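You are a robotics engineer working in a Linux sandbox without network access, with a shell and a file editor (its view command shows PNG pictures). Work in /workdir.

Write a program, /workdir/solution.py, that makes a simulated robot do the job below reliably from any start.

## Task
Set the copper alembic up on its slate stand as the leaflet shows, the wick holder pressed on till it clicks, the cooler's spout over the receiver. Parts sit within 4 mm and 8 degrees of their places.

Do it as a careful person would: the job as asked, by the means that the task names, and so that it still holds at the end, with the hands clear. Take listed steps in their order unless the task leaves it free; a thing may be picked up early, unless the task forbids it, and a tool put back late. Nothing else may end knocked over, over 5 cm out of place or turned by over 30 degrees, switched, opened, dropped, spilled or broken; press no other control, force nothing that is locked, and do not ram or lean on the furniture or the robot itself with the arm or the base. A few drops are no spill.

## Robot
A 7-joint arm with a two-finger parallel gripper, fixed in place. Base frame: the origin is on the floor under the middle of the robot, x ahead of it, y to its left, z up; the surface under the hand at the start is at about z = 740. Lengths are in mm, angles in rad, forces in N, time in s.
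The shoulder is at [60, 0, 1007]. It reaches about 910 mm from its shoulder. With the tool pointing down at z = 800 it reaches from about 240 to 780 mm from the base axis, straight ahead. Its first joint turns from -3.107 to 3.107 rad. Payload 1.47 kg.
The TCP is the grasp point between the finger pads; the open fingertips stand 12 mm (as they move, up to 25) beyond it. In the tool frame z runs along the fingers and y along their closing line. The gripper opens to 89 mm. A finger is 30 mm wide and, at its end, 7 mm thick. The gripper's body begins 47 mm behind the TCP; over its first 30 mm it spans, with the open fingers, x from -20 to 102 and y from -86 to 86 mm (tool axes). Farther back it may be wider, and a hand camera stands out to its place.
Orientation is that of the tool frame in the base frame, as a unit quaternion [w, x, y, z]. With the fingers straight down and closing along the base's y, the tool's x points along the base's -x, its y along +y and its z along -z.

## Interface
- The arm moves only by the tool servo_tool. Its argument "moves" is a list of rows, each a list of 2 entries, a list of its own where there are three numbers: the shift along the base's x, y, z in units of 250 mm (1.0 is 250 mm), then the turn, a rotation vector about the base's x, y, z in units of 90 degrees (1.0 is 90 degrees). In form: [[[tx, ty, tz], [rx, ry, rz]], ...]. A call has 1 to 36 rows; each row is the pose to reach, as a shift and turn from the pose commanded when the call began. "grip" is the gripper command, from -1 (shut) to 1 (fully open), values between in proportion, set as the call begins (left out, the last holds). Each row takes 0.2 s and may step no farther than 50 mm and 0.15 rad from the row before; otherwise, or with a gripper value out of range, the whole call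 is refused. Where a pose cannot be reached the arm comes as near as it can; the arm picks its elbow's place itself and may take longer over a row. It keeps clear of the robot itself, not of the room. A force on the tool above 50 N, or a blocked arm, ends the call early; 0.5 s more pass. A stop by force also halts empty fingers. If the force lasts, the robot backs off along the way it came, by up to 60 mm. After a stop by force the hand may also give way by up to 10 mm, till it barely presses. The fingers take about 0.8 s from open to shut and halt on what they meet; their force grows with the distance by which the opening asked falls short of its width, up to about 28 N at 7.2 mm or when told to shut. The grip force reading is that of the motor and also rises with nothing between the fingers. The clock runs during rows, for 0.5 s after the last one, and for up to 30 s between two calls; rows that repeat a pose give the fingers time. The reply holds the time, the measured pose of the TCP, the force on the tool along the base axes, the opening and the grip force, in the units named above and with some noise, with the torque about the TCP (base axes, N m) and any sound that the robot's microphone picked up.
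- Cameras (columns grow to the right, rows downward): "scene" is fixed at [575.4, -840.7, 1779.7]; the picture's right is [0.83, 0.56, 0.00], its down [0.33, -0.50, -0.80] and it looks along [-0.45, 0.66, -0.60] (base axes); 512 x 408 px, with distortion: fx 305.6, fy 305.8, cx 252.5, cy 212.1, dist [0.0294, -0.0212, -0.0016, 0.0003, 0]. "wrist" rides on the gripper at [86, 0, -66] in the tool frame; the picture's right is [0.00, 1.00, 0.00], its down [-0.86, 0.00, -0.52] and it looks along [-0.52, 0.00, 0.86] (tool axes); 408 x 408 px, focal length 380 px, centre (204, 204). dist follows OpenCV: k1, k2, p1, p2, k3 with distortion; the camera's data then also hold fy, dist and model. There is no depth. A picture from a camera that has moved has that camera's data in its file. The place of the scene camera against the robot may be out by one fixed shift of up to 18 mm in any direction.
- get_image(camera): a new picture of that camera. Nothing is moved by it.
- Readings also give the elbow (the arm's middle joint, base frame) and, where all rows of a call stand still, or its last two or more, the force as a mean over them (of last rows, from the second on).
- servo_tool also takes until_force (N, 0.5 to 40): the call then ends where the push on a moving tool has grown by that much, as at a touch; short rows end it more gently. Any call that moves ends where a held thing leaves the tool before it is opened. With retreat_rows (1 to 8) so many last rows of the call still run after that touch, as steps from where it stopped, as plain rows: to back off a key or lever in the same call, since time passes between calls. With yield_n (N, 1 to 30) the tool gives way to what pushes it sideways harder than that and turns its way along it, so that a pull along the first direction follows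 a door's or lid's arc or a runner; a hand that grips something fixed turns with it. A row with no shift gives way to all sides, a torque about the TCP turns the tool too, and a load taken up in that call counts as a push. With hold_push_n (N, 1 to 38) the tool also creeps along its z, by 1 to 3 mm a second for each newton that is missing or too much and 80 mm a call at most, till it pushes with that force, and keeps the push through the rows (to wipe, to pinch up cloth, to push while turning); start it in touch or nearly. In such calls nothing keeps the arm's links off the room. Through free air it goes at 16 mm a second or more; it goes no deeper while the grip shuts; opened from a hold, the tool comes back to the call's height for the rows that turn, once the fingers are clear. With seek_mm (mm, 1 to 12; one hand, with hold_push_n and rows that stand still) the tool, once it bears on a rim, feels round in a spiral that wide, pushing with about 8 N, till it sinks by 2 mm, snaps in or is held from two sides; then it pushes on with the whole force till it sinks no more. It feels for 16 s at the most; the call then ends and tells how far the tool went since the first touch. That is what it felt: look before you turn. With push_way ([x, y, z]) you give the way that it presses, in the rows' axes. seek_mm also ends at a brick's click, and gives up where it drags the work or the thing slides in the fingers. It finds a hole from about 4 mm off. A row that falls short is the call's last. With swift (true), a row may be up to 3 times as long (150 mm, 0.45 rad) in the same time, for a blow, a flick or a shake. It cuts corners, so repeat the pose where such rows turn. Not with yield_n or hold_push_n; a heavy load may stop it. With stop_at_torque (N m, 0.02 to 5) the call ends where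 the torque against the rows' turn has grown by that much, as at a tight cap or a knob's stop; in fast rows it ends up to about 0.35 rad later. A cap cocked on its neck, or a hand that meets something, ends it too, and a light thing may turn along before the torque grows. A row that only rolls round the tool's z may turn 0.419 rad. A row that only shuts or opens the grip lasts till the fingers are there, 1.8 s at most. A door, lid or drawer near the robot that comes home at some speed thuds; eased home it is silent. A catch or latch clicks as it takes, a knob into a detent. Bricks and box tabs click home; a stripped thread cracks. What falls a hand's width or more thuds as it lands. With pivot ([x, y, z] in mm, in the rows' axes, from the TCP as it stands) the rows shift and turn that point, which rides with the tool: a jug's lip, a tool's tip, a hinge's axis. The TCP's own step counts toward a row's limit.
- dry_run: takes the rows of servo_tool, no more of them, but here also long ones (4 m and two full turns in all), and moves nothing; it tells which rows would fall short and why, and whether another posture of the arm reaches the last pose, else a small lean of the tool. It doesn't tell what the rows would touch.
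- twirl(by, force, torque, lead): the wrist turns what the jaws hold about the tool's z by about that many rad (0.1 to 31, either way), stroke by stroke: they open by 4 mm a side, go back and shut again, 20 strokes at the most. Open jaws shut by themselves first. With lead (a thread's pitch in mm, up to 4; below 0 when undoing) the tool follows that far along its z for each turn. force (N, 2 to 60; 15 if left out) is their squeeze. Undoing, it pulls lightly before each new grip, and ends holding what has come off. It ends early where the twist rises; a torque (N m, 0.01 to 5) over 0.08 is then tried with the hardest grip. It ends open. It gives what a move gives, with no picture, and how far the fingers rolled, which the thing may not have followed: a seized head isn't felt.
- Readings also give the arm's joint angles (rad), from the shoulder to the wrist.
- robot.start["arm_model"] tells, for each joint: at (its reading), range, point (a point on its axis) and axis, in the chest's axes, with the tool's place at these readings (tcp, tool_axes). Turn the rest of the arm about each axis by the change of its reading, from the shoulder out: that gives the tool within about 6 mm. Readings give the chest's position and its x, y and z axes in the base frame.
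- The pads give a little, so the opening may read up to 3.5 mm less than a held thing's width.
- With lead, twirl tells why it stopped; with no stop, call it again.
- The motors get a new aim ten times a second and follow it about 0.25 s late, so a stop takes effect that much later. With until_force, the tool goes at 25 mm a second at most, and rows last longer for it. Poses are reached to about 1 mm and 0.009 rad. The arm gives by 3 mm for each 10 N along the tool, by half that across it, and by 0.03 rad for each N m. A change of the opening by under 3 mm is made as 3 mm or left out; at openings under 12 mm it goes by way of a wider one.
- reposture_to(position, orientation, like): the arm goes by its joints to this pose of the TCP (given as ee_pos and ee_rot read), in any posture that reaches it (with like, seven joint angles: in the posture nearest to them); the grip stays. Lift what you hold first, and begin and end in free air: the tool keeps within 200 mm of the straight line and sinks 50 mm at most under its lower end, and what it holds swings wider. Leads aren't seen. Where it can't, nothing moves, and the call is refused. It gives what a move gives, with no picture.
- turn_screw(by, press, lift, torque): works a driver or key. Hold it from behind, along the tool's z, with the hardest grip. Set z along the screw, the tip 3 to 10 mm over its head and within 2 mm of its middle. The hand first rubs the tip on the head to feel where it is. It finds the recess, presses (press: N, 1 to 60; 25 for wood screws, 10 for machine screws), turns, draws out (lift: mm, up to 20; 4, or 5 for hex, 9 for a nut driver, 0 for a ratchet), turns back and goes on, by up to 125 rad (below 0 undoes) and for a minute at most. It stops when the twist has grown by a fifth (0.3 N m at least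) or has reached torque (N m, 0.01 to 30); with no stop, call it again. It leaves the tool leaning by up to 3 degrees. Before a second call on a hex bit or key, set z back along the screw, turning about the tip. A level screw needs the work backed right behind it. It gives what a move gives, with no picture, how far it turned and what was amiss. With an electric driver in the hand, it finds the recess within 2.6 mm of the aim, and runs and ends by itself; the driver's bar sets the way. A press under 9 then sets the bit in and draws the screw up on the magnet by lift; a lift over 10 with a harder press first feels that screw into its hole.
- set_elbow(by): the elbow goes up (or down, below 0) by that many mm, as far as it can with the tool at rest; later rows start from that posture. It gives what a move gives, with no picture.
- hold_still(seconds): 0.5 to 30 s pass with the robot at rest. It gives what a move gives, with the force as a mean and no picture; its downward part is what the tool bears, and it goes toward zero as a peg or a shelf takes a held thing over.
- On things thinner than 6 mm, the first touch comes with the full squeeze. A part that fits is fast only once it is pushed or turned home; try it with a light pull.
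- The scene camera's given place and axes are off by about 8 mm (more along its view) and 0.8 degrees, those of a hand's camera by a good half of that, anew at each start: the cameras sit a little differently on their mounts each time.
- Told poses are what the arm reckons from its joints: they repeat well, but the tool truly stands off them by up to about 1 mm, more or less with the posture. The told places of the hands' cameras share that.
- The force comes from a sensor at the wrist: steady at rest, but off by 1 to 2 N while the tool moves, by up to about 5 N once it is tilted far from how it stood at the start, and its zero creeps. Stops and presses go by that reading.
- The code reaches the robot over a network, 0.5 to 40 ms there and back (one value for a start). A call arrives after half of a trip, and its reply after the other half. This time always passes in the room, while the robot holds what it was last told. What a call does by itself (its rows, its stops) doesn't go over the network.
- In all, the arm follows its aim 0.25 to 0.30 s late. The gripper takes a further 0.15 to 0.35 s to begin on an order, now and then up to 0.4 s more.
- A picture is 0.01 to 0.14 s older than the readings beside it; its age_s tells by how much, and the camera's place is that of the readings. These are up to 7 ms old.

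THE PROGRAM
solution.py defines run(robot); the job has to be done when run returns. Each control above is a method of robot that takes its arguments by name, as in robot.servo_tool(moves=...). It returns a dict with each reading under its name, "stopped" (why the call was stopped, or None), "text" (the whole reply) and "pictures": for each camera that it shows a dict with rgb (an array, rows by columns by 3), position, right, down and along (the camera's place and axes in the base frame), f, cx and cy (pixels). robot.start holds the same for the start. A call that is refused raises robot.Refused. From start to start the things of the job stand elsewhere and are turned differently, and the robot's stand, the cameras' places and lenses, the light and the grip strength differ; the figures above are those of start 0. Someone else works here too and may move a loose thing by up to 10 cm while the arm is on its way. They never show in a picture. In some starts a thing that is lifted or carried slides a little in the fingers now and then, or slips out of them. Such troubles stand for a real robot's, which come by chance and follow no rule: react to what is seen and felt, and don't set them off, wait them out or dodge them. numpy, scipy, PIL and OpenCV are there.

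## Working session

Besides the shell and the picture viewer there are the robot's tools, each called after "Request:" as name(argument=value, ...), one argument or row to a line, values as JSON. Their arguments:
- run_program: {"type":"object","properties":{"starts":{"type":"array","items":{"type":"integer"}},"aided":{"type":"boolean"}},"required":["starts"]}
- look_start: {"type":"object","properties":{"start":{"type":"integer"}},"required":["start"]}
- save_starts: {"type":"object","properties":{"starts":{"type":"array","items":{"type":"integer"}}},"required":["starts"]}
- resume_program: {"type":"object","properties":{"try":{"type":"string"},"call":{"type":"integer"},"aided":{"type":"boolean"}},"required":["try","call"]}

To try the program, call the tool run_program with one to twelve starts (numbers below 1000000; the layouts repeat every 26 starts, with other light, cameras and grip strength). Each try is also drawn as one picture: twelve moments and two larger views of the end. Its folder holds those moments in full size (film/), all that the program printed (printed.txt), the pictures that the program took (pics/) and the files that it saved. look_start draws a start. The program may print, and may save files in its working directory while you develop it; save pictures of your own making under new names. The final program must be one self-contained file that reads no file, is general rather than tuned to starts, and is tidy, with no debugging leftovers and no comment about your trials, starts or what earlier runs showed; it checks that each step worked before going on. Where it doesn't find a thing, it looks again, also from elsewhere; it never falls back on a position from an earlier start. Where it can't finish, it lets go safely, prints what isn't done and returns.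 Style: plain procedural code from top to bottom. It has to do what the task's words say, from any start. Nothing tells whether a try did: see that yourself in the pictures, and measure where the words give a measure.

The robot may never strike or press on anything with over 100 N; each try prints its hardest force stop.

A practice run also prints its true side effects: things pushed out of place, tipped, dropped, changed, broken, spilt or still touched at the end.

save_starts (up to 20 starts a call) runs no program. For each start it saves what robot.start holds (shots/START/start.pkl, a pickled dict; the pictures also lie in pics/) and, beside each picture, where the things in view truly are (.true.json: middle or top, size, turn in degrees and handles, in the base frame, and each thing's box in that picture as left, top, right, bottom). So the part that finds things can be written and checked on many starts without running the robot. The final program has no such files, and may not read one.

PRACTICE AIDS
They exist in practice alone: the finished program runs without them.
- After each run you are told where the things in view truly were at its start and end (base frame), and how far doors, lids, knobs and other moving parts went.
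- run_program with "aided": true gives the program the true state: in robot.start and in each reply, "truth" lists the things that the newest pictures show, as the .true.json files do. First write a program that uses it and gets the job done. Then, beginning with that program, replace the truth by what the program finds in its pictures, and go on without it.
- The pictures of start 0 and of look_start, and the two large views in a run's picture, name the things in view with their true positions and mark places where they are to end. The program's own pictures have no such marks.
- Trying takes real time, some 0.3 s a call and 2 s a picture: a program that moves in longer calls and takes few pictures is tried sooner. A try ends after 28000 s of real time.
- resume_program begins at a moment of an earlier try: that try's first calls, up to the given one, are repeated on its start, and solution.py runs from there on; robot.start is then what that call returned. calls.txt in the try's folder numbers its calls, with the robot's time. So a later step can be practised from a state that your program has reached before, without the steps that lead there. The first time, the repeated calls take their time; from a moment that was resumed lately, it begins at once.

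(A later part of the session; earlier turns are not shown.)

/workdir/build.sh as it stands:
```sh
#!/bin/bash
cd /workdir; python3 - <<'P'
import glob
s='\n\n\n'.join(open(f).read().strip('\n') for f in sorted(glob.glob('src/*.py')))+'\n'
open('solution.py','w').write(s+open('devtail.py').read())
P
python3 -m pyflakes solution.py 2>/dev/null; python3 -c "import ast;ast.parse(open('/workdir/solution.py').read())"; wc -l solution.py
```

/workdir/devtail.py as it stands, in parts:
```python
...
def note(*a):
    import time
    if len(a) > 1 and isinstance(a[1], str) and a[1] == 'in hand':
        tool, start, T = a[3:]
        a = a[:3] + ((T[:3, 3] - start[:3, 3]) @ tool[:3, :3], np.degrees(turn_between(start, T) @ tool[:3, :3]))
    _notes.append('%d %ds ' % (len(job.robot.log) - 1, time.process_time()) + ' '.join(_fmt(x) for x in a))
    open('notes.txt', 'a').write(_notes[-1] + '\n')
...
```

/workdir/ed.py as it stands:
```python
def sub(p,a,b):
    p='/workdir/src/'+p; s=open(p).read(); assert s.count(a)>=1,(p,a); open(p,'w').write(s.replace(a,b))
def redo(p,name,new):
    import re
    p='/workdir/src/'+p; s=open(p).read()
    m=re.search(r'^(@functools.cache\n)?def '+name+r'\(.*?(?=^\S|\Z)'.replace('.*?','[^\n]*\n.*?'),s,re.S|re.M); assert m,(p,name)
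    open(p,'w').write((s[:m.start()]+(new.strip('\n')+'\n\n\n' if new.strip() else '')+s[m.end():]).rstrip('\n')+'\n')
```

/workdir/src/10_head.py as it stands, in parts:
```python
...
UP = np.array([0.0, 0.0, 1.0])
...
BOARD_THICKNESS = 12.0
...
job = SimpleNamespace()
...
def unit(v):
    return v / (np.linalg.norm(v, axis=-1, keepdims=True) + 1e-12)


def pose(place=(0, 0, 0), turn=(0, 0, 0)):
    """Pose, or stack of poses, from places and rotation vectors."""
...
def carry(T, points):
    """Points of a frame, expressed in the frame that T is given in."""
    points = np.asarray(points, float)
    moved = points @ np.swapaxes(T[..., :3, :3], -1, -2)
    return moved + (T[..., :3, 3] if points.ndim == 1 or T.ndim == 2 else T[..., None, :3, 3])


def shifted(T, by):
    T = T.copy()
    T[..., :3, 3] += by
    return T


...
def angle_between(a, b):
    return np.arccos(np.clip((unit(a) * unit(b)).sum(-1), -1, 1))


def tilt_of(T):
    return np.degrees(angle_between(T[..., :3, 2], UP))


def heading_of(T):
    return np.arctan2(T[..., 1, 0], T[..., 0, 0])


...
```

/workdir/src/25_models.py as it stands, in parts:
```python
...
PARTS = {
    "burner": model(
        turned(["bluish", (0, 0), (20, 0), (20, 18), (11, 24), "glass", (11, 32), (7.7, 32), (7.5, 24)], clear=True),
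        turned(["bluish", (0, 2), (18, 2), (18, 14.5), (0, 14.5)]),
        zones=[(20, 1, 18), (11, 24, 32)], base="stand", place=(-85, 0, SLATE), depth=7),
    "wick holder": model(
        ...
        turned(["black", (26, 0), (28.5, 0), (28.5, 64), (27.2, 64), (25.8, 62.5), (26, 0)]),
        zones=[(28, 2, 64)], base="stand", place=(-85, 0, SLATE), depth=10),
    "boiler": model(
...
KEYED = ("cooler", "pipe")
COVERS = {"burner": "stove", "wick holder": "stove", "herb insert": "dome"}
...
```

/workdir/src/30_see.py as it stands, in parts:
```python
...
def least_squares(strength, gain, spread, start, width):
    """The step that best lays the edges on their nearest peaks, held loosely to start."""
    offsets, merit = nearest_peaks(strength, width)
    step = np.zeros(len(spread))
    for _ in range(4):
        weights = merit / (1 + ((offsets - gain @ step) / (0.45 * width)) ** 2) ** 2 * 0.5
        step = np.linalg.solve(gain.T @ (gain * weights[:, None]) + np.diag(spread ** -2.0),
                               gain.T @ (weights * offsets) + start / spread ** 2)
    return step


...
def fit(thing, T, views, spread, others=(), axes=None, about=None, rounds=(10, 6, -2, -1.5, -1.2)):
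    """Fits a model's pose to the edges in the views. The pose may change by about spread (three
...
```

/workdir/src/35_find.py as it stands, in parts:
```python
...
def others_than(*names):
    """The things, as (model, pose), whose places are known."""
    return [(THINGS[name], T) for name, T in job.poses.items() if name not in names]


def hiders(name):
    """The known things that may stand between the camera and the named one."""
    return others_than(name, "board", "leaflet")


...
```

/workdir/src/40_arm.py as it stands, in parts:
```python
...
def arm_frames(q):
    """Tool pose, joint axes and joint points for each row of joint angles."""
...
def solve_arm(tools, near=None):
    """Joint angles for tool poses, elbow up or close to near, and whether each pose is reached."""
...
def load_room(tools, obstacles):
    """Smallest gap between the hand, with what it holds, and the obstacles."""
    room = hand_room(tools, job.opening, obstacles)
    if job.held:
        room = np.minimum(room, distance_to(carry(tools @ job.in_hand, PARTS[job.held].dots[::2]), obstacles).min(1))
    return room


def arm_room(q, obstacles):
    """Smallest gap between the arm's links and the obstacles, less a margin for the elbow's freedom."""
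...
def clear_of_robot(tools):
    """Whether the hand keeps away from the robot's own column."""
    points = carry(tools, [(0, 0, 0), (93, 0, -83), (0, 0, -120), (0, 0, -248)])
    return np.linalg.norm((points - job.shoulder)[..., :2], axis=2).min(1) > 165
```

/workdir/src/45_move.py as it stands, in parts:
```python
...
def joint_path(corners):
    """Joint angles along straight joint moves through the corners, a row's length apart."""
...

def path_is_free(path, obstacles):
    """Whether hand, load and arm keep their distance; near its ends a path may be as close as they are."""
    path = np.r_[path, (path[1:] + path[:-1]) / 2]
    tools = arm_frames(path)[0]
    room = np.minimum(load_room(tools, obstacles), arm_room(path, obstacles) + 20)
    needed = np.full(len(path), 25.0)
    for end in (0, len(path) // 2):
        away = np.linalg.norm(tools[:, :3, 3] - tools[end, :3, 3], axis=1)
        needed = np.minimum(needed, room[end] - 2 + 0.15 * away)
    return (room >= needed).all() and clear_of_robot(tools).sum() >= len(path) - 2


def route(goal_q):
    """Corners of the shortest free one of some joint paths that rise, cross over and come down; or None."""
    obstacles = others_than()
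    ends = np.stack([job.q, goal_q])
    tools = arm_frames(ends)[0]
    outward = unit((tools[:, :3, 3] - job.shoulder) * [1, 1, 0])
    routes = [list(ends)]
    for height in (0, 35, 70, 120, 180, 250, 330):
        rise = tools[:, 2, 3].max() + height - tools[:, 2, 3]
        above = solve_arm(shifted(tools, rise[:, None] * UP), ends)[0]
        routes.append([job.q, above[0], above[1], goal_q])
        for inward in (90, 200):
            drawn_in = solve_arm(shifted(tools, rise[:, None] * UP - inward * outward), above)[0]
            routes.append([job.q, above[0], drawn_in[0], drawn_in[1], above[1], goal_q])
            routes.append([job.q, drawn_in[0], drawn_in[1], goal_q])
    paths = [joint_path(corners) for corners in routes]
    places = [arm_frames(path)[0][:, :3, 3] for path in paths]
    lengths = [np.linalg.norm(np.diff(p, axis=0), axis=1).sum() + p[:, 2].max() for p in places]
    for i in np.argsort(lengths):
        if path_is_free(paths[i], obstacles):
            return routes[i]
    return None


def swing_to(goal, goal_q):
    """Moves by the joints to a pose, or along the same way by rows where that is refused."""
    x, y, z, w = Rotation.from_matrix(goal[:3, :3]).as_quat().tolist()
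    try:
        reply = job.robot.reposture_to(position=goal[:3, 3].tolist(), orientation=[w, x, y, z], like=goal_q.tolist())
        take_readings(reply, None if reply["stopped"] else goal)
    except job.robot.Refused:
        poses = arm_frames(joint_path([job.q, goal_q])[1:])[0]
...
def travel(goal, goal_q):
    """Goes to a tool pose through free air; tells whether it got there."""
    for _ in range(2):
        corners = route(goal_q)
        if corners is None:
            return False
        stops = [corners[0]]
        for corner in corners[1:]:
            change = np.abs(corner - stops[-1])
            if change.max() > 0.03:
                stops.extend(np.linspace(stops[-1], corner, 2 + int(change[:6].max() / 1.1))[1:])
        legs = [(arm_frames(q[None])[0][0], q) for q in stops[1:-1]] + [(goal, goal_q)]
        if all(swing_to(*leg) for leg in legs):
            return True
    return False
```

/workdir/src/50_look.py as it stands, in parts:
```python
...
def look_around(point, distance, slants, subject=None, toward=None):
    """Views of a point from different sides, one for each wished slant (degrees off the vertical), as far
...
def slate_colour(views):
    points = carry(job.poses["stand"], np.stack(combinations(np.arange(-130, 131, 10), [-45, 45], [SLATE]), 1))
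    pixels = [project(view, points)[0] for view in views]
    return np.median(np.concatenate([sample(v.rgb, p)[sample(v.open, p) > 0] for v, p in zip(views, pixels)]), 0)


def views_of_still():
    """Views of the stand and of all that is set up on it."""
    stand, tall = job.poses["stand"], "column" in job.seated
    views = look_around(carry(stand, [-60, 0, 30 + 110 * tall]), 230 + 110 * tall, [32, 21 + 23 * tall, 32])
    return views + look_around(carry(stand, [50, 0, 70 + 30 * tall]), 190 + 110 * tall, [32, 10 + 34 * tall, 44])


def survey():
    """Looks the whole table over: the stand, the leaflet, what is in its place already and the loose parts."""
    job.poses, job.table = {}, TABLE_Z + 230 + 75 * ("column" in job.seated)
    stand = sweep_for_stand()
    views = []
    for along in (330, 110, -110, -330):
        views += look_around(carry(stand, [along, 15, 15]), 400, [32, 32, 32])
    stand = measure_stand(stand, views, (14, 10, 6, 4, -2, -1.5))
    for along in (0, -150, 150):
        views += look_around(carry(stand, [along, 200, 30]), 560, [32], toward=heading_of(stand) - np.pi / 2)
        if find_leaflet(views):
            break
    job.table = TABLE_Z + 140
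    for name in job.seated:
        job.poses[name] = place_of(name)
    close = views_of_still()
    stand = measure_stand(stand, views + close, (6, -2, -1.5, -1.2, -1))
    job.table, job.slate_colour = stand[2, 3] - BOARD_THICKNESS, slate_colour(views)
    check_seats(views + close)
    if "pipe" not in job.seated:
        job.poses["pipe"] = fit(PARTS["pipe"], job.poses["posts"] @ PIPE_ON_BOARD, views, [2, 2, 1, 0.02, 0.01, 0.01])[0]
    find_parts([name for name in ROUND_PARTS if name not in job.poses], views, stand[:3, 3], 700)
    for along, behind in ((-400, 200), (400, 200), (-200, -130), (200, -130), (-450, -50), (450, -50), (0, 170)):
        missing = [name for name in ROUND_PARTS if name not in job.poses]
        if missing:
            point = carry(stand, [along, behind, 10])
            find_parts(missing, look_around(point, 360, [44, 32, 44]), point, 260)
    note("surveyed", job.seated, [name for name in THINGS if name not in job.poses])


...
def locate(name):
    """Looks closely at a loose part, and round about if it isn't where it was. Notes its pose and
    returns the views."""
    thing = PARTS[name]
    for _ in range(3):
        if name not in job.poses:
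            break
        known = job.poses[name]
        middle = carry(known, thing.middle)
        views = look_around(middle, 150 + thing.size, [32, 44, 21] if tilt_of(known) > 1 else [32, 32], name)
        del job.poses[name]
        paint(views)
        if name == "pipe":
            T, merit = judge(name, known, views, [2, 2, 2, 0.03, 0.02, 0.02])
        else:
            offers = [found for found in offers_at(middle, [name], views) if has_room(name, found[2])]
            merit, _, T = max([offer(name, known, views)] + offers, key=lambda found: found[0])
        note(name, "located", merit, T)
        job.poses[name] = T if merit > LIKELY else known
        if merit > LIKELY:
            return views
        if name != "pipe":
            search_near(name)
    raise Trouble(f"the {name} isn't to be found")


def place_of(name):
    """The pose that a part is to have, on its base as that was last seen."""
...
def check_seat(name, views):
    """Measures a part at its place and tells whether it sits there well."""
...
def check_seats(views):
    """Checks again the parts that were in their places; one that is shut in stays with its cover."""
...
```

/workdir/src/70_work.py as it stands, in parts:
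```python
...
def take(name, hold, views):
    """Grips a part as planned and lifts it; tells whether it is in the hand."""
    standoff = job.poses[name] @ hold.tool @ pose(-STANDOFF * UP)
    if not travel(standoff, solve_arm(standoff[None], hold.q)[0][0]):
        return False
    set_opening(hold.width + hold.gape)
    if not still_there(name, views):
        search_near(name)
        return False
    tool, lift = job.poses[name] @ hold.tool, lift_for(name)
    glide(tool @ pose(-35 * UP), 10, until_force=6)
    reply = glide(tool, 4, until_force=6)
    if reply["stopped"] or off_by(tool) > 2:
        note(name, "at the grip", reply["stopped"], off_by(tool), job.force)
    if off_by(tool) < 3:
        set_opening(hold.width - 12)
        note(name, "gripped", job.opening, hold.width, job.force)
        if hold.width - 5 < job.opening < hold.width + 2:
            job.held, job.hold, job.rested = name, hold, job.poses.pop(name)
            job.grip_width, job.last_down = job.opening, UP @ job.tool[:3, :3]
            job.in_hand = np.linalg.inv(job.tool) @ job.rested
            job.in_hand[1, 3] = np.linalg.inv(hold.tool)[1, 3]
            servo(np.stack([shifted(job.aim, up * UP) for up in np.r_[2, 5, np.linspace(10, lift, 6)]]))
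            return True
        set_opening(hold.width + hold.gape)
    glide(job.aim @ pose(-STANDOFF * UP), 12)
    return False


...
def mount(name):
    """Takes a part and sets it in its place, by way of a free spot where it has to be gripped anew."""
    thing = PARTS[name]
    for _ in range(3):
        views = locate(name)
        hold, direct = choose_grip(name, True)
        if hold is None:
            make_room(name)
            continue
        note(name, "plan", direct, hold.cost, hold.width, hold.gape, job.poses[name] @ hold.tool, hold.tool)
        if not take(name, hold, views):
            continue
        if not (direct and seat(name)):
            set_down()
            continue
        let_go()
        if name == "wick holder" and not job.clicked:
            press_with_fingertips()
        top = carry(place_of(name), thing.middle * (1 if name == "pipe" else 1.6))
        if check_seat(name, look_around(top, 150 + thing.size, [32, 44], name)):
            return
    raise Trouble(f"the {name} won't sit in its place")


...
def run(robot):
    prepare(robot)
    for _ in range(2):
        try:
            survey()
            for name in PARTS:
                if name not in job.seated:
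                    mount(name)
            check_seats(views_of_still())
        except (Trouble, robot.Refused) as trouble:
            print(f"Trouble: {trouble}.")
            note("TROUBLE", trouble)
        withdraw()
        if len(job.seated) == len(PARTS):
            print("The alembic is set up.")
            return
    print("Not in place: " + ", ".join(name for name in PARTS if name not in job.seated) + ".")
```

```bash
cd /workdir && cat ed.py nb.sh nt.sh && cat > e1.py <<'EOF'
from ed import *
redo('src/45_move.py','path_is_free','''def clearance_of(path, obstacles):
    """How near hand, load and arm come to things along a path; close to its ends only coming nearer counts."""
    path = np.r_[path, (path[1:] + path[:-1]) / 2]
    tools = arm_frames(path)[0]
    room = np.minimum(load_room(tools, obstacles), arm_room(path, obstacles) + 20)
    counts = np.ones(len(path), bool)
    for end in (0, len(path) // 2):
        counts &= room < room[end] - 2 + 0.15 * np.linalg.norm(tools[:, :3, 3] - tools[end, :3, 3], axis=1)
    return room[counts].min(initial=25) if clear_of_robot(tools).sum() >= len(path) - 2 else 0
''')
redo('src/45_move.py','route','''def route(goal_q):
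    """Corners of the shortest roomy one of some joint paths that rise, cross over and come down; or None."""
    obstacles = others_than()
    ends = np.stack([job.q, goal_q])
    tools = arm_frames(ends)[0]
    outward = unit((tools[:, :3, 3] - job.shoulder) * [1, 1, 0])
    routes = [list(ends)]
    for height in (0, 35, 70, 120, 180, 250, 330):
        rise = (tools[:, 2, 3].max() + height - tools[:, 2, 3])[:, None] * UP
        begun = solve_arm(shifted(tools, np.minimum(rise / 2, 70)), ends)[0]
        above = solve_arm(shifted(tools, rise), begun)[0]
        routes += [[job.q, *above, goal_q], [job.q, begun[0], *above, begun[1], goal_q]]
        for inward in (90, 200):
            drawn_in = solve_arm(shifted(tools, rise - inward * outward), begun)[0]
            routes += [[job.q, *drawn_in, goal_q], [job.q, begun[0], *drawn_in, begun[1], goal_q],
                       [job.q, above[0], *drawn_in, above[1], goal_q]]
    paths = [joint_path(corners) for corners in routes]
    places = [arm_frames(path)[0][:, :3, 3] for path in paths]
    lengths = [np.linalg.norm(np.diff(p, axis=0), axis=1).sum() + p[:, 2].max() + 20 * len(corners)
               for p, corners in zip(places, routes)]
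    best, most = None, 4
    for i in np.argsort(lengths):
        clearance = clearance_of(paths[i], obstacles)
        if clearance > most:
            best, most = routes[i], clearance + 2
        if most >= 25:
            break
    if most < 25:
        note("narrow route", most - 2)
    return best
''')
sub('src/25_models.py','zones=[(28, 2, 64)]','zones=[(28.5, 2, 64)]')
sub('src/70_work.py','hold.width - 5 < job.opening < hold.width + 2','hold.width - 5 < job.opening < hold.width + 3')
redo('src/50_look.py','check_seat','''def check_seat(name):
    """Looks closely at a part in its place and tells whether it sits there well."""
    thing, place = PARTS[name], place_of(name)
    views = look_around(carry(place, thing.middle * (1 if name == "pipe" else 1.6)), 150 + thing.size, [32, 44], name)
    job.poses.pop(name, None)
    spread, others = np.array([2, 2, 3.5, 0.05, 0.05, 0.08]), hiders(name)
    T, support = fit(thing, place, views, spread / 3, others, axes=place[:3, :3], rounds=(4, -2, -1.5, -1.2))
    askew, better = fit(thing, place, views, spread, others, axes=place[:3, :3])
    if better > support + 0.015:
        T, support = askew, better
    off = carry(np.linalg.inv(place), T[:3, 3])
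    turned = np.degrees(angle_between(T[:3, 0], place[:3, 0])) if name in KEYED else 0
    note(name, "checked", support, off, tilt_of(T), turned)
    if support < 0.2:
        return False
    if np.hypot(*off[:2]) > 3.2 or abs(off[2]) > 2.5 or tilt_of(T) > 5 or turned > 7:
        job.poses[name] = T
        return False
    level = pose(T[:3, 3] * [1, 1, 0] + place[2, 3] * UP, heading_of(T) * UP)
    job.poses[name] = fit(thing, level, views, [1, 1, 0.2, 0.003, 0.003, 0.02], others, rounds=(-1.5, -1))[0]
    return True
''')
redo('src/50_look.py','check_seats','''def check_seats():
    """Checks again, from the top down, the parts that were in their places. One that bears a well seated part,
    or is shut in by it, can't have left its own place."""
    for name in reversed(PARTS):
        above = [other for other in PARTS if PARTS[other].base == name] + ["pipe"] * (name == "dome")
        if name in job.seated and not {*above, COVERS.get(name)} & {*job.seated} and not check_seat(name):
            job.seated.remove(name)
''')
sub('src/50_look.py','''    job.table, job.slate_colour = stand[2, 3] - BOARD_THICKNESS, slate_colour(views)
    check_seats(views + close)
''','''    check_seats()
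    job.table, job.slate_colour = stand[2, 3] - BOARD_THICKNESS, slate_colour(views)
''')
sub('src/70_work.py','''        top = carry(place_of(name), thing.middle * (1 if name == "pipe" else 1.6))
        if check_seat(name, look_around(top, 150 + thing.size, [32, 44], name)):
            return
''','''        if check_seat(name):
            job.seated.append(name)
            return
''')
sub('src/70_work.py','''    thing = PARTS[name]
    for _ in range(3):
        views = locate(name)''','''    for _ in range(5):
        views = locate(name)''')
sub('src/70_work.py','check_seats(views_of_still())','check_seats()')
sub('src/70_work.py','''    for _ in range(2):
        try:
            survey()''','''    for _ in range(4):
        try:
            survey()''')
EOF
python3 e1.py && ./build.sh; grep -n "views_of_still\|job.seated" src/*.py
```

```text
def sub(p,a,b):
    p='/workdir/src/'+p; s=open(p).read(); assert s.count(a)>=1,(p,a); open(p,'w').write(s.replace(a,b))
def redo(p,name,new):
    import re
    p='/workdir/src/'+p; s=open(p).read()
    m=re.search(r'^(@functools.cache\n)?def '+name+r'\(.*?(?=^\S|\Z)'.replace('.*?','[^\n]*\n.*?'),s,re.S|re.M); assert m,(p,name)
    open(p,'w').write((s[:m.start()]+(new.strip('\n')+'\n\n\n' if new.strip() else '')+s[m.end():]).rstrip('\n')+'\n')
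#!/bin/bash
# brief notes: only what is unusual
/workdir/nt.sh $1 | python3 -c "
import sys,re
for l in sys.stdin:
    l=l.rstrip(); n=[float(x) for x in re.findall(r'-?\d+\.?\d*',l)]
    if ' in hand ' in l and n[1]>.28 and max(map(abs,n[2:]))<.8: continue
    if ' base seen ' in l and n[1]>.25 and max(map(abs,n[2:]))<.9: continue
    if ' gripped ' in l and abs(n[1]-n[2])<1.3: continue
    if ' before the grip ' in l and n[1]>.3 and n[2]<n[1]+.03: continue
    if ' located ' in l and n[1]>.85 and n[-1]<1: continue
    if ' lowered ' in l and n[3]<1.6 and 'True' in l: continue
    if ' checked ' in l and n[1]>.28 and max(map(abs,n[2:5]))<1.6 and n[5]<2 and n[6]<3: continue
    if ' plan True ' in l and n[7]>160 and n[-1]>160: continue
    if 'heard: snap' in l and 'thud' not in l: continue
    print(l[:170])
"
#!/bin/bash
grep -v 'TEXT \(mean force: [^|]*| \)\?joints allow[^|]*$' runs/$1/notes.txt | sed 's/stopped in row \([0-9]*\):.*tool got/row\1/; s/joints allow a turn[^|]*//; s/ [0-9]*s / /'
src/50_look.py:88:def views_of_still():
src/50_look.py:90:    stand, tall = job.poses["stand"], "column" in job.seated
src/50_look.py:97:    job.poses, job.table = {}, TABLE_Z + 230 + 75 * ("column" in job.seated)
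src/50_look.py:108:    for name in job.seated:
src/50_look.py:110:    close = views_of_still()
src/50_look.py:114:    if "pipe" not in job.seated:
src/50_look.py:122:    note("surveyed", job.seated, [name for name in THINGS if name not in job.poses])
src/50_look.py:183:    job.seated.append(name)
src/50_look.py:189:    earlier, job.seated = job.seated, []
src/50_look.py:194:        if not bases <= {"stand", *job.seated}:
src/50_look.py:197:            job.seated.append(name)
src/50_look.py:200:    if any(cover in earlier and cover not in job.seated for cover in COVERS.values()):
src/70_work.py:207:    loose = [other for other in ROUND_PARTS if other in job.poses and other not in job.seated + [name]]
src/70_work.py:247:    job.robot, job.held, job.clicked, job.seated, job.poses = robot, None, False, [], {}
src/70_work.py:276:                if name not in job.seated:
src/70_work.py:278:            check_seats(views_of_still())
src/70_work.py:283:        if len(job.seated) == len(PARTS):
src/70_work.py:286:    print("Not in place: " + ", ".join(name for name in PARTS if name not in job.seated) + ".")Traceback (most recent call last):
  File "/workdir/e1.py", line 2, in <module>
    redo('src/45_move.py','path_is_free','''def clearance_of(path, obstacles):
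    ~~~~^^^^^^^^^^^^^^^^^^^^^^^^^^^^^^^^^^^^^^^^^^^^^^^^^^^^^^^^^^^^^^^^^^^^^^
        """How near hand, load and arm come to things along a path; close to its ends only coming nearer counts."""
        ^^^^^^^^^^^^^^^^^^^^^^^^^^^^^^^^^^^^^^^^^^^^^^^^^^^^^^^^^^^^^^^^^^^^^^^^^^^^^^^^^^^^^^^^^^^^^^^^^^^^^^^^^^^
    ...<6 lines>...
        return room[counts].min(initial=25) if clear_of_robot(tools).sum() >= len(path) - 2 else 0
        ^^^^^^^^^^^^^^^^^^^^^^^^^^^^^^^^^^^^^^^^^^^^^^^^^^^^^^^^^^^^^^^^^^^^^^^^^^^^^^^^^^^^^^^^^^
    ''')
    ^^^^
  File "/workdir/ed.py", line 5, in redo
    p='/workdir/src/'+p; s=open(p).read()
                           ~~~~^^^
FileNotFoundError: [Errno 2] No such file or directory: '/workdir/src/src/45_move.py'
```

```bash
cd /workdir && sed -i "s#'src/#'#" e1.py && python3 e1.py && python3 - <<'EOF'
from ed import *
sub('50_look.py','''        if name in job.seated and not {*above, COVERS.get(name)} & {*job.seated} and not check_seat(name):
            job.seated.remove(name)
''','''        if name in job.seated and not {*above} & {*job.seated} and COVERS.get(name) not in job.poses:
            if not check_seat(name):
                job.seated.remove(name)
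''')
EOF
./build.sh; grep -n "views_of_still\|job.seated" src/*.py | head -30; cat dev.py | head -60
```

```text
1856 solution.py
src/50_look.py:88:def views_of_still():
src/50_look.py:90:    stand, tall = job.poses["stand"], "column" in job.seated
src/50_look.py:97:    job.poses, job.table = {}, TABLE_Z + 230 + 75 * ("column" in job.seated)
src/50_look.py:108:    for name in job.seated:
src/50_look.py:110:    close = views_of_still()
src/50_look.py:114:    if "pipe" not in job.seated:
src/50_look.py:122:    note("surveyed", job.seated, [name for name in THINGS if name not in job.poses])
src/50_look.py:196:        if name in job.seated and not {*above} & {*job.seated} and COVERS.get(name) not in job.poses:
src/50_look.py:198:                job.seated.remove(name)
src/70_work.py:207:    loose = [other for other in ROUND_PARTS if other in job.poses and other not in job.seated + [name]]
src/70_work.py:239:            job.seated.append(name)
src/70_work.py:246:    job.robot, job.held, job.clicked, job.seated, job.poses = robot, None, False, [], {}
src/70_work.py:275:                if name not in job.seated:
src/70_work.py:282:        if len(job.seated) == len(PARTS):
src/70_work.py:285:    print("Not in place: " + ", ".join(name for name in PARTS if name not in job.seated) + ".")
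import pickle,glob,time,sys,re
def _src(pat): return ''.join(open(f).read() for f in sorted(glob.glob('/workdir/src/'+pat)))
exec(compile(_src('*.py'),'all','exec'))
def load(run,only=None):
    L=job.log=pickle.load(open(f'/workdir/runs/{run}/log.pkl','rb')); d=L[0][2]
    job.arm=SimpleNamespace(**{k:np.array(v,float) for k,v in d['arm_model'].items()}); job.arm.axis=unit(job.arm.axis)
    job.chest=pose(d['chest position']); job.shoulder=carry(job.chest,job.arm.point[0])
    job.held=None; job.clicked=False; job.seated=[]; take_readings(d); job.mount_error=np.eye(4)
    job.mount=np.linalg.inv(job.tool)@told_pose(d['pictures']['wrist'])
    V=[];T={}
    for i,(n,k,r) in enumerate(L):
        if 'ee_pos' in r: take_readings(r)
        for t in r.get('truth',[]):
            if 'size' in t: T.setdefault(t['name'].split()[-1],t)
        if n=='get_image' and 'wrist' in r['pictures'] and (only is None or only(i)):
            job.mount_error=r.get('state',{}).get('mount_error',np.eye(4)); v=make_view(r['pictures']['wrist']); v.state=r.get('state'); v.name=r.get('name'); v.truth={t['name'].split()[-1]:t for t in r.get('truth',[])}; v.call=i; V.append(v)
    return V,T
def remask(V):
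    for v in V: v.open=open_pixels(v)
def overlay(view,things,centre=None,half=None,size=500,dots=True):
    if centre is None: u,s=np.array([203.5,203.5]),204
    else: u,z=project(view,np.array(centre,float)); s=half*view.f/z
    k=size/(2*s); M=np.array([[1/k,0,u[0]-s],[0,1/k,u[1]-s]])
    im=cv2.warpAffine((view.rgb[:,:,::-1]**0.75*255).astype('u1'),M,(size,size),flags=cv2.INTER_CUBIC|cv2.WARP_INVERSE_MAP)
    for m,T in things:
        e=edge_evidence(m,T,view,(),2,3000)
        for p in (e.pixels-u+s)*k: cv2.circle(im,(int(p[0]*8),int(p[1]*8)),8,(255,255,0),-1,cv2.LINE_AA,3)
    return im
def grid(ims,n,path='/workdir/v/a.png'):
    ims=list(ims); ims+=[ims[0]*0]*(-len(ims)%n); cv2.imwrite(path,np.vstack([np.hstack(ims[i:i+n]) for i in range(0,len(ims),n)]))
def mk(*pieces,middle=(0,0,0)): return SimpleNamespace(pieces=list(pieces),middle=np.array(middle,float))
np.set_printoptions(precision=2,suppress=True,linewidth=170)
def accumulate(views,T,rmax,z0,z1,step=0.25,n=72,sector=None):
    r,z=np.meshgrid(np.arange(0.5,rmax,step),np.arange(z1,z0,-step))
    a=np.arange(n)*2*np.pi/n
    if sector: a=np.linspace(*sector,n)
    tot=np.zeros(r.shape);cnt=np.zeros(r.shape)
    for v in views:
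        for t in a:
            P=carry(T,np.stack([r*np.cos(t),r*np.sin(t),z],-1).reshape(-1,3)); w=T[:3,:3]@[-np.sin(t),np.cos(t),0]
            p,_=project(v,P); p2,_=project(v,P+0.1*w); d=unit(p2-p).astype('f4')
            ok=sample(v.open,p)>0
            ax,dn=sample(v.across,p),sample(v.downward,p)
            c=np.linalg.norm(ax*d[:,1:]-dn*d[:,:1],axis=1); l=np.linalg.norm(ax*d[:,:1]+dn*d[:,1:],axis=1)
            s=np.maximum(c-1.0*l,0); s=s/(s+0.06)
            tot+=(s*ok).reshape(r.shape);cnt+=ok.reshape(r.shape)
    return tot/(cnt+1)
def show_acc(A,rmax,z0,z1,step=0.25,k=3,outline=None,g=1.5):
    im=cv2.resize((np.clip(A/A.max(),0,1)**g*255).astype('u1'),None,fx=k,fy=k,interpolation=cv2.INTER_CUBIC)
    im=cv2.applyColorMap(im,cv2.COLORMAP_INFERNO)
    X=lambda r:int(((r-0.5)/step+0.5)*k); Y=lambda z:int(((z1-z)/step+0.5)*k)
    o=im.copy()
    for r in range(5,int(rmax),5): cv2.line(o,(X(r),0),(X(r),5000),(255,255,255),1)
    for z in range(int(np.ceil(z0/5)*5),int(z1),5): cv2.line(o,(0,Y(z)),(5000,Y(z)),(255,255,255),1)
    im=cv2.addWeighted(im,.75,o,.25,0)
    for r in range(5,int(rmax),5): cv2.putText(im,str(r),(X(r)-8,12),0,.4,(255,255,255))
    for z in range(int(np.ceil(z0/5)*5),int(z1),5): cv2.putText(im,str(z),(0,Y(z)+4),0,.4,(255,255,255))
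    for ol in outline or []:
        cv2.polylines(im,[np.array([(X(r),Y(z)) for r,z in ol])],False,(255,255,0),1,cv2.LINE_AA)
    return im
```

Request:
run_program(
  starts=[1,2,5,8,14,21],
  aided=true,
)

```text
start 1: the program ran to its end; ended at 956 s after 690 calls; force stops 0; side effects: none; picture: runs/016_start1/film.png
truly, at the start (base frame, mm): glass spirit burner middle [539.0, 202.0, 768.0], turned 60.0 degrees; slotted iron stove middle [467.0, 272.0, 784.0], turned 21.0 degrees; round copper boiler middle [286.0, 554.0, 793.0], turned 133.0 degrees; copper herb column middle [399.0, 478.0, 781.0], turned -45.0 degrees; packed herb insert middle [296.0, 446.0, 778.0], turned 55.0 degrees; copper onion dome middle [337.0, 741.0, 762.0], turned -130.0 degrees; blue banded receiver middle [687.0, 135.0, 777.0], turned 158.0 degrees; spouted copper cooler middle [774.0, 214.0, 789.0], turned -32.0 degrees; copper cooling coil middle [755.0, 105.0, 804.0], turned -133.0 degrees; swan neck pipe middle [615.0, 410.0, 817.0], turned -45.0 degrees
truly, at the end (base frame, mm): glass spirit burner middle [483.0, 413.0, 790.0], turned -50.0 degrees; slotted iron stove middle [170.0, 565.0, 772.0], turned 85.0 degrees; round copper boiler middle [286.0, 554.0, 793.0], turned 133.0 degrees; copper herb column middle [399.0, 478.0, 781.0], turned -45.0 degrees; packed herb insert middle [296.0, 446.0, 778.0], turned 55.0 degrees; copper onion dome middle [337.0, 741.0, 762.0], turned -130.0 degrees; blue banded receiver middle [687.0, 135.0, 777.0], turned 158.0 degrees; spouted copper cooler middle [774.0, 214.0, 789.0], turned -32.0 degrees; copper cooling coil middle [755.0, 105.0, 804.0], turned -133.0 degrees; swan neck pipe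 middle [615.0, 410.0, 817.0], turned -45.0 degrees; brass wick holder middle [486.0, 434.0, 787.0], turned 170.0 degrees
Trouble: the stove won't sit in its place.
Trouble: the burner isn't to be found.
Trouble: the burner isn't to be found.
Trouble: the burner isn't to be found.
Not in place: burner, wick holder, stove, boiler, column, herb insert, dome, receiver, cooler, coil, pipe.

start 2: the program ran to its end; ended at 686 s after 399 calls; force stops 0; side effects: none; picture: runs/016_start2/film.png
truly, at the start (base frame, mm): glass spirit burner middle [278.0, 340.0, 768.0], turned 150.0 degrees; slotted iron stove middle [226.0, 446.0, 784.0], turned -45.0 degrees; round copper boiler middle [172.0, 534.0, 793.0], turned -144.0 degrees; copper herb column middle [340.0, 565.0, 781.0], turned 114.0 degrees; packed herb insert middle [428.0, 601.0, 771.0], turned -102.0 degrees; copper onion dome middle [276.0, 667.0, 785.0], turned -145.0 degrees; blue banded receiver middle [720.0, 362.0, 758.0], turned -44.0 degrees; spouted copper cooler middle [420.0, 212.0, 789.0], turned 28.0 degrees; copper cooling coil middle [611.0, 101.0, 804.0], turned -59.0 degrees; swan neck pipe middle [509.0, 446.0, 817.0], turned -45.0 degrees; brass wick holder middle [571.0, 224.0, 763.0], turned 153.0 degrees; slate alembic stand middle [438.0, 382.0, 801.0], turned -45.0 degrees; alembic parts board middle [431.0, 375.0, 789.0], turned -45.0 degrees
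truly, at the end (base frame, mm): glass spirit burner middle [379.0, 443.0, 786.0], turned 150.0 degrees; slotted iron stove middle [226.0, 446.0, 784.0], turned -45.0 degrees; round copper boiler middle [172.0, 534.0, 793.0], turned -144.0 degrees; copper herb column middle [340.0, 565.0, 781.0], turned 114.0 degrees; packed herb insert middle [428.0, 601.0, 771.0], turned -102.0 degrees; copper onion dome middle [276.0, 667.0, 785.0], turned -145.0 degrees; blue banded receiver middle [720.0, 362.0, 758.0], turned -44.0 degrees; spouted copper cooler middle [420.0, 212.0, 789.0], turned 28.0 degrees; copper cooling coil middle [611.0, 101.0, 804.0], turned -59.0 degrees; swan neck pipe middle [509.0, 446.0, 817.0], turned -45.0 degrees; brass wick holder middle [376.0, 440.0, 810.0], turned 178.0 degrees
Trouble: the wick holder isn't to be found.
Trouble: the wick holder isn't to be found.
Trouble: the wick holder isn't to be found.
Trouble: the wick holder isn't to be found.
Not in place: wick holder, stove, boiler, column, herb insert, dome, receiver, cooler, coil, pipe.

start 5: the program ran to its end; ended at 600 s after 404 calls; force stops 0; side effects: none; picture: runs/016_start5/film.png
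truly, at the start (base frame, mm): glass spirit burner middle [549.0, 367.0, 768.0], turned -158.0 degrees; slotted iron stove middle [333.0, 583.0, 784.0], turned -36.0 degrees; round copper boiler middle [85.0, 561.0, 793.0], turned -95.0 degrees; copper herb column middle [286.0, 724.0, 764.0], turned -39.0 degrees; packed herb insert middle [319.0, 247.0, 778.0], turned -179.0 degrees; copper onion dome middle [186.0, 635.0, 785.0], turned -91.0 degrees; blue banded receiver middle [381.0, 161.0, 777.0], turned -50.0 degrees; spouted copper cooler middle [584.0, 272.0, 789.0], turned -45.0 degrees; copper cooling coil middle [605.0, 152.0, 804.0], turned 147.0 degrees; swan neck pipe middle [438.0, 446.0, 817.0], turned -45.0 degrees; brass wick holder middle [396.0, 534.0, 763.0], turned -119.0 degrees; slate alembic stand middle [368.0, 382.0, 801.0], turned -45.0 degrees; alembic parts board middle [360.0, 375.0, 789.0], turned -45.0 degrees
truly, at the end (base frame, mm): slotted iron stove middle [307.0, 441.0, 802.0], turned -36.0 degrees; round copper boiler middle [308.0, 442.0, 869.0], turned -126.0 degrees; copper herb column middle [309.0, 442.0, 929.0], turned -152.0 degrees; copper onion dome middle [309.0, 442.0, 982.0], turned -109.0 degrees; blue banded receiver middle [442.0, 308.0, 795.0], turned 130.0 degrees; spouted copper cooler middle [411.0, 340.0, 874.0], turned -45.0 degrees; copper cooling coil middle [401.0, 350.0, 893.0], turned 177.0 degrees; swan neck pipe middle [356.0, 396.0, 994.0], turned -45.0 degrees
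The alembic is set up.

start 8: the program ran to its end; ended at 591 s after 403 calls; force stops 0; side effects: none; picture: runs/016_start8/film.png
truly, at the start (base frame, mm): glass spirit burner middle [354.0, 298.0, 768.0], turned -107.0 degrees; slotted iron stove middle [172.0, 448.0, 784.0], turned 169.0 degrees; round copper boiler middle [139.0, 596.0, 793.0], turned 70.0 degrees; copper herb column middle [249.0, 533.0, 781.0], turned -33.0 degrees; packed herb insert middle [375.0, 608.0, 778.0], turned 168.0 degrees; copper onion dome middle [307.0, 654.0, 785.0], turned -142.0 degrees; blue banded receiver middle [496.0, 188.0, 777.0], turned 67.0 degrees; spouted copper cooler middle [657.0, 300.0, 789.0], turned -50.0 degrees; copper cooling coil middle [642.0, 84.0, 764.0], turned -141.0 degrees; swan neck pipe middle [474.0, 481.0, 817.0], turned -45.0 degrees; slate alembic stand middle [403.0, 417.0, 801.0], turned -45.0 degrees; alembic parts board middle [396.0, 410.0, 789.0], turned -45.0 degrees
truly, at the end (base frame, mm): slotted iron stove middle [342.0, 477.0, 802.0], turned 154.0 degrees; round copper boiler middle [343.0, 477.0, 869.0], turned 40.0 degrees; copper herb column middle [343.0, 477.0, 929.0], turned -47.0 degrees; copper onion dome middle [343.0, 476.0, 982.0], turned -158.0 degrees; blue banded receiver middle [477.0, 343.0, 795.0], turned 65.0 degrees; spouted copper cooler middle [446.0, 374.0, 874.0], turned -45.0 degrees; copper cooling coil middle [435.0, 384.0, 893.0], turned -14.0 degrees; swan neck pipe middle [389.0, 430.0, 994.0], turned -45.0 degrees
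The alembic is set up.

start 14: the program ran to its end; ended at 654 s after 475 calls; force stops 0; side effects: none; picture: runs/016_start14/film.png
truly, at the start (base frame, mm): glass spirit burner middle [566.0, 165.0, 768.0], turned 91.0 degrees; slotted iron stove middle [193.0, 459.0, 784.0], turned -101.0 degrees; round copper boiler middle [104.0, 645.0, 780.0], turned -85.0 degrees; copper herb column middle [384.0, 265.0, 781.0], turned -38.0 degrees; copper onion dome middle [255.0, 664.0, 785.0], turned 18.0 degrees; blue banded receiver middle [552.0, 74.0, 777.0], turned 31.0 degrees; spouted copper cooler middle [458.0, 198.0, 789.0], turned 56.0 degrees; copper cooling coil middle [651.0, 64.0, 792.0], turned -108.0 degrees; swan neck pipe middle [509.0, 446.0, 817.0], turned -45.0 degrees; brass wick holder middle [254.0, 530.0, 763.0], turned 164.0 degrees
truly, at the end (base frame, mm): glass spirit burner middle [437.0, 428.0, 789.0], turned 60.0 degrees; slotted iron stove middle [378.0, 441.0, 802.0], turned -121.0 degrees; round copper boiler middle [379.0, 442.0, 869.0], turned -175.0 degrees; copper herb column middle [379.0, 442.0, 929.0], turned -29.0 degrees; copper onion dome middle [379.0, 443.0, 982.0], turned 3.0 degrees; blue banded receiver middle [513.0, 308.0, 795.0], turned 166.0 degrees; spouted copper cooler middle [481.0, 339.0, 874.0], turned -45.0 degrees; copper cooling coil middle [471.0, 351.0, 893.0], turned -81.0 degrees; swan neck pipe middle [425.0, 397.0, 994.0], turned -45.0 degrees
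The alembic is set up.

start 21: the program ran to its end; ended at 1095 s after 722 calls; force stops 0; side effects: none; picture: runs/016_start21/film.png
truly, at the start (base frame, mm): glass spirit burner middle [478.0, 163.0, 768.0], turned -108.0 degrees; slotted iron stove middle [372.0, 209.0, 779.0], turned 11.0 degrees; round copper boiler middle [290.0, 477.0, 793.0], turned 88.0 degrees; copper herb column middle [399.0, 407.0, 781.0], turned -45.0 degrees; packed herb insert middle [459.0, 572.0, 771.0], turned -123.0 degrees; copper onion dome middle [384.0, 528.0, 785.0], turned -45.0 degrees; blue banded receiver middle [532.0, 94.0, 777.0], turned 82.0 degrees; spouted copper cooler middle [747.0, 149.0, 789.0], turned 50.0 degrees; copper cooling coil middle [806.0, 92.0, 804.0], turned 73.0 degrees; swan neck pipe middle [615.0, 340.0, 817.0], turned -45.0 degrees; brass wick holder middle [642.0, 399.0, 751.0], turned -49.0 degrees; slate alembic stand middle [544.0, 276.0, 801.0], turned -45.0 degrees
truly, at the end (base frame, mm): glass spirit burner middle [496.0, 342.0, 790.0], turned -57.0 degrees; slotted iron stove middle [766.0, -99.0, 772.0], turned -76.0 degrees; round copper boiler middle [290.0, 477.0, 793.0], turned 88.0 degrees; copper herb column middle [399.0, 407.0, 781.0], turned -45.0 degrees; packed herb insert middle [459.0, 572.0, 771.0], turned -122.0 degrees; copper onion dome middle [384.0, 528.0, 785.0], turned -45.0 degrees; blue banded receiver middle [532.0, 94.0, 777.0], turned 82.0 degrees; spouted copper cooler middle [747.0, 149.0, 789.0], turned 50.0 degrees; copper cooling coil middle [806.0, 92.0, 804.0], turned 73.0 degrees; swan neck pipe middle [614.0, 340.0, 817.0], turned -45.0 degrees; brass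 wick holder middle [513.0, 354.0, 790.0], turned -58.0 degrees
Trouble: the stove won't sit in its place.
Trouble: the burner isn't to be found.
Trouble: the burner isn't to be found.
Trouble: the burner isn't to be found.
Not in place: burner, wick holder, stove, boiler, column, herb insert, dome, receiver, cooler, coil, pipe.
```

```bash
cd /workdir && for s in 1 14; do echo "=== $s"; ./nt.sh 016_start$s | cut -c1-170 | head -42; done
```

```text
=== 1
48 surveyed [] []
52 burner located 0.97 <[539.1 202.1 753.0] t0.0>
52 burner plan True 1.04 22 17 <[534.7 199.7 801.7] t180.0> <[-4.37 -2.44 48.7] t180.0>
55 burner before the grip 0.38 0.38 <[539.0 202.1 753.0] t0.0>
58 burner gripped 21.8 22 [0.20 0.00 0.60]
60 burner in hand 0.36 [-0.09 0.01 0.08] [0.00 -0.04 0.00]
64 burner in hand 0.35 [-0.08 0.05 0.06] [0.02 -0.05 0.00]
64 burner base seen 0.44 [-0.08 0.31 0.00]
68 burner lowered True [0.05 0.19 0.51] [0.40 0.00 0.30] [0.50 0.10 -0.70]
76 burner checked 0.36 [-0.38 0.41 0.72] 0.39 0
83 wick holder located 1.20 <[422.1 565.3 752.5] t0.0>
83 wick holder plan True 2.29 22 17 <[422.1 565.3 785.9] t168.7> <[0.02 0.03 33.5] t168.7>
88 wick holder before the grip 0.49 0.49 <[422.1 565.1 752.7] t0.0>
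91 wick holder gripped 21.8 22 [0.40 0.30 0.70]
93 wick holder in hand 0.49 [-0.25 -0.02 -0.21] [0.00 0.00 0.00]
96 wick holder in hand 0.49 [0.07 -0.04 0.11] [0.00 0.01 0.00]
96 wick holder base seen 0.38 [-0.50 0.00 0.01]
100 wick holder lowered True [0.35 0.61 6.0] [-0.10 0.00 1.50] [0.30 0.10 0.10]
101 wick holder bore [0.25 0.51 5.7] [0.06 -0.22 -0.00] [0.20 -0.20 5.9]
102 pressed 10 [-0.10 0.10 -0.70] [0.00 -0.60 9.7]
103 pressed 16 [0.00 -0.10 -0.90] [-1.10 -0.50 15.3]
104 TEXT heard: snap
104 pressed 22 [0.40 -0.80 -6.3] [0.00 -0.60 20.8]
112 wick holder checked 0.48 [0.35 -0.01 0.27] 0.05 0
116 stove located 1.09 <[467.8 272.2 753.2] t0.0>
116 stove plan True 0.02 57.0 17 <[467.8 272.2 795.0] t180.0> <[0.00 0.00 41.7] t180.0>
119 stove before the grip 0.38 0.38 <[467.8 272.3 753.2] t0.0>
122 stove gripped 58.1 57.0 [-0.30 0.80 0.30]
124 stove in hand 0.42 [0.33 0.08 0.21] [-0.01 -0.05 0.00]
126 stove in hand 0.41 [2.08 -0.32 -3.59] [0.41 3.69 -0.01]
126 stove base seen 0.42 [-0.71 0.16 0.00]
130 stove lowered True [0.26 -0.18 31.4] [-0.20 -0.20 -1.70] [0.10 0.10 -2.10]
133 stove in hand 0.46 [0.95 -0.08 -0.98] [0.23 1.19 -0.01]
133 stove base seen 0.36 [-0.09 0.16 0.00]
137 stove lowered True [0.20 -0.03 33.1] [0.20 0.00 -1.30] [-0.10 0.00 -2.00]
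140 stove in hand 0.43 [0.07 0.01 -0.07] [0.05 0.09 -0.00]
140 stove base seen 0.37 [0.03 0.23 0.00]
144 stove lowered True [-0.28 0.30 33.0] [0.30 -0.10 -1.20] [0.00 0.10 -2.10]
147 stove in hand 0.44 [0.05 -0.01 0.00] [0.06 0.04 -0.00]
147 stove base seen 0.39 [0.02 0.24 0.00]
151 stove lowered True [0.27 0.20 32.7] [0.10 -0.20 -0.30] [-0.10 0.20 -1.90]
154 stove in hand 0.45 [0.04 0.00 -0.02] [0.04 0.05 -0.00]
=== 14
43 surveyed [] []
47 burner located 0.86 <[566.3 164.4 750.9] t0.0>
47 burner plan True 1.04 22 17 <[561.4 163.4 799.7] t180.0> <[-4.90 -1.00 48.7] t180.0>
50 burner before the grip 0.33 0.33 <[566.4 164.4 751.0] t0.0>
53 burner gripped 21.6 22 [-0.20 0.00 2.00]
55 burner in hand 0.34 [-0.14 -0.08 -0.09] [0.01 -0.03 -0.00]
59 burner in hand 0.32 [0.07 0.04 0.01] [-0.01 -0.02 0.00]
59 burner base seen 0.39 [-0.45 0.20 0.00]
63 burner lowered True [0.41 -0.08 0.53] [-0.40 0.00 0.40] [-0.30 0.00 -0.40]
71 burner checked 0.33 [-0.10 0.49 1.09] 0.24 0
77 wick holder located 1.09 <[253.8 530.1 750.4] t0.0>
77 wick holder plan True 2.15 22 17 <[253.8 530.1 783.4] t180.0> <[0.00 -0.00 33.0] t180.0>
82 wick holder before the grip 0.42 0.43 <[253.8 530.0 750.4] t0.0>
85 wick holder gripped 21.6 22 [-0.20 0.20 0.40]
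87 wick holder in hand 0.45 [-0.20 0.04 -0.17] [0.00 -0.01 -0.00]
90 wick holder in hand 0.41 [-0.06 -0.05 -0.02] [0.00 0.01 0.00]
90 wick holder base seen 0.33 [1.35 -1.67 0.01]
94 wick holder lowered True [-0.18 -0.08 5.8] [-0.70 -0.10 0.30] [-0.20 0.00 0.00]
95 wick holder bore [-0.88 1.72 5.6] [0.19 -0.14 0.26] [-1.10 0.40 4.50]
96 pressed 10 [0.10 0.00 -0.70] [-0.80 -0.20 9.5]
97 pressed 16 [-0.20 -0.20 -1.00] [-0.10 -0.50 14.6]
98 pressed 22 [-1.10 -1.10 -6.3] [-1.20 -0.90 20.9]
104 fingertips [0.38 0.29 2.57]
105 TEXT heard: snap
105 pressed 10 [0.20 0.90 -1.90] [-1.30 -0.90 10.5]
111 wick holder checked 0.42 [0.12 0.58 0.23] 0.17 0
115 stove located 1.02 <[192.8 459.4 751.7] t0.0>
115 stove plan True 0.00 57.0 17 <[192.8 459.4 793.4] t180.0> <[-0.00 0.00 41.7] t180.0>
118 stove before the grip 0.34 0.34 <[192.8 459.6 751.9] t0.0>
121 stove gripped 56.8 57.0 [-0.50 0.30 0.00]
123 stove in hand 0.37 [0.21 0.06 0.21] [0.01 -0.12 0.00]
125 stove in hand 0.36 [1.36 -0.11 -6.1] [-0.14 1.67 0.00]
125 stove base seen 0.36 [-0.55 0.23 0.00]
129 stove lowered True [1.19 0.25 34.1] [-0.10 -0.20 -1.20] [-0.50 -0.30 -0.10]
132 stove in hand 0.35 [0.03 -0.02 -0.11] [-0.02 0.07 0.00]
132 stove base seen 0.38 [-0.49 0.23 0.00]
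136 stove lowered True [0.79 0.16 33.7] [-0.30 0.10 -0.30] [-0.20 -0.20 -1.20]
139 stove in hand 0.35 [0.06 -0.01 -0.10] [-0.01 0.08 -0.00]
139 stove base seen 0.37 [-0.51 -0.00 0.00]
143 stove lowered True [0.01 0.52 34.2] [-0.70 -0.30 -1.10] [-0.40 -0.20 -2.00]
146 stove in hand 0.33 [0.03 0.01 0.10] [-0.03 -0.07 0.00]
146 stove base seen 0.38 [-0.55 0.13 0.00]
```

```bash
cd /workdir && cat calls.py show.py; python3 calls.py 016_start14 120 130; python3 calls.py 016_start1 121 131; python3 show.py 016_start14 111 123 125 132
```

```text
import pickle,sys,numpy as np
from scipy.spatial.transform import Rotation as R
np.set_printoptions(precision=2,suppress=True,linewidth=200,floatmode='fixed',sign=' ')
L=pickle.load(open(f'runs/{sys.argv[1]}/log.pkl','rb')); p=None
rot=lambda r:R.from_quat(np.roll(r['ee_rot'],-1))
for i,(n,k,r) in enumerate(L[:int(sys.argv[3])+1]):
    if 'ee_pos' not in r: continue
    if i>=int(sys.argv[2]):
        d=np.array(r['ee_pos'])-p['ee_pos']; t=(rot(r)*rot(p).inv()).as_rotvec()*1000
        if n=='servo_tool':
            m=np.array(k['moves'][-1]); print(i,len(k['moves']),'ask',m[0]*250,(m[1]*1570.8).round().astype(int),'got',d,t.round().astype(int),'F',np.array(r['wrist_force']),'o',r['opening'],{a:round(b,2) if isinstance(b,float) else b for a,b in k.items() if a!='moves'},'STOP' if r['stopped'] else '')
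        else: print(i,n,np.array(r['ee_pos'])-k.get('position',0))
    p=r
# show.py run call... : pictures with the state as it was after the following call
exec(open('/workdir/dev.py').read())
C=list(map(int,sys.argv[2:])); V,T=load(sys.argv[1],lambda i:any(c<=i<c+8 for c in C)); W={v.call:v for v in V}; ims=[]
for c in map(int,sys.argv[2:]):
    v=W[min(k for k in W if k>=c)]; s=next((r['state'] for n,k,r in job.log[v.call+1:] if 'state' in r),v.state); job.mount_error=s['mount_error']
    th=[(THINGS[n],X) for n,X in s['poses'].items() if n not in('board','leaflet')]+([(PARTS[s['held']],v.tool@s['in_hand'])] if s['held'] else [])
    im=overlay(v,[],size=600); k=600/408
    for m,X in th:
        e=edge_evidence(m,X,v,[o for o in th if o[0] is not m],2,500)
        for p in (e.pixels+.5)*k: cv2.circle(im,(int(p[0]*8),int(p[1]*8)),7,(255,255,0),-1,cv2.LINE_AA,3)
    cv2.putText(im,str(v.call),(5,20),0,.7,(0,0,255),2); ims.append(im)
grid(ims,min(3,len(ims)))
120 9 ask [ -0.00  -0.00 -35.00] [ 0  0  0] got [  0.50   0.10 -35.10] [ 0  0  0] F [ 0.00  0.00  0.20] o 74.1 {'until_force': 6} 
121 1 ask [ 0.00  0.00  0.00] [ 0  0  0] got [-0.20 -0.10 -0.10] [ 0  0  0] F [-0.50  0.30  0.00] o 56.8 {'grip': 0.01} 
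122 8 ask [  0.00   0.00  45.00] [ 0  0  0] got [-0.50  0.10 45.40] [ 0  0  0] F [-0.30 -0.10 -1.90] o 56.8 {} 
124 reposture_to [-1.46  0.73 -0.71]
126 1 ask [-0.55 -0.11 -6.04] [-24  17   1] got [-0.70 -0.40 -4.80] [-12  16   0] F [-0.50 -0.30 -0.10] o 55.9 {} 
127 3 ask [  0.00   0.00 -19.00] [ 0  0  0] got [ 0.30  0.40 -0.50] [-3  1  0] F [-0.30 -0.40 -1.10] o 55.9 {'until_force': 4} STOP
128 1 ask [ 0.66 -0.50  0.00] [ 0  0  0] got [ 2.10 -0.90  0.70] [ 0  0  0] F [-0.40  0.00 -1.80] o 55.9 {} 
129 28 ask [  0.00   0.00 -40.80] [ 0  0  0] got [ 0.40  0.30 -0.60] [ 0  0  0] F [-0.10 -0.20 -1.20] o 55.9 {'until_force': 3.5} STOP
130 1 ask [ 0.00  0.00  0.51] [ 0  0  0] got [-1.20 -0.70  0.00] [ 0  0  0] F [-0.20 -0.10 -1.80] o 55.9 {} 
121 9 ask [ -0.00  -0.00 -35.00] [ 0  0  0] got [  0.00   0.00 -35.70] [-3  1  0] F [ 0.30  0.10  0.10] o 74.0 {'until_force': 6} 
122 1 ask [ 0.00  0.00  0.00] [ 0  0  0] got [-0.20  0.20  0.10] [ 3 -1  0] F [-0.30  0.80  0.30] o 58.1 {'grip': 0.01} 
123 8 ask [  0.00   0.00  45.00] [ 0  0  0] got [  0.10   0.40  45.50] [ 0  0  0] F [ 0.30  0.10 -2.10] o 58.1 {} 
125 reposture_to [-0.06 -0.02 -0.31]
127 1 ask [-0.52  0.46 -3.51] [-60  24   0] got [-0.30 -0.30 -3.30] [-54  19   0] F [ 0.10  0.10 -2.10] o 57.7 {} 
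128 3 ask [  0.00   0.00 -19.00] [ 0  0  0] got [ 0.30  0.60 -2.00] [ 0  0  0] F [ 0.00  0.00 -2.10] o 57.7 {'until_force': 4} STOP
129 1 ask [-0.30  0.03  0.00] [ 0  0  0] got [ 0.00  0.10  0.30] [ 2  1  0] F [-0.10  0.20 -2.20] o 57.7 {} 
130 26 ask [  0.00   0.00 -38.82] [ 0  0  0] got [-0.20 -0.10 -0.80] [ 1  3  0] F [-0.20 -0.20 -1.70] o 57.7 {'until_force': 3.5} STOP
131 1 ask [ 0.00  0.00 -0.05] [ 0  0  0] got [ 0.10  0.40 -0.20] [ 0  0  0] F [ 0.00  0.10 -0.70] o 57.7 {} 
```

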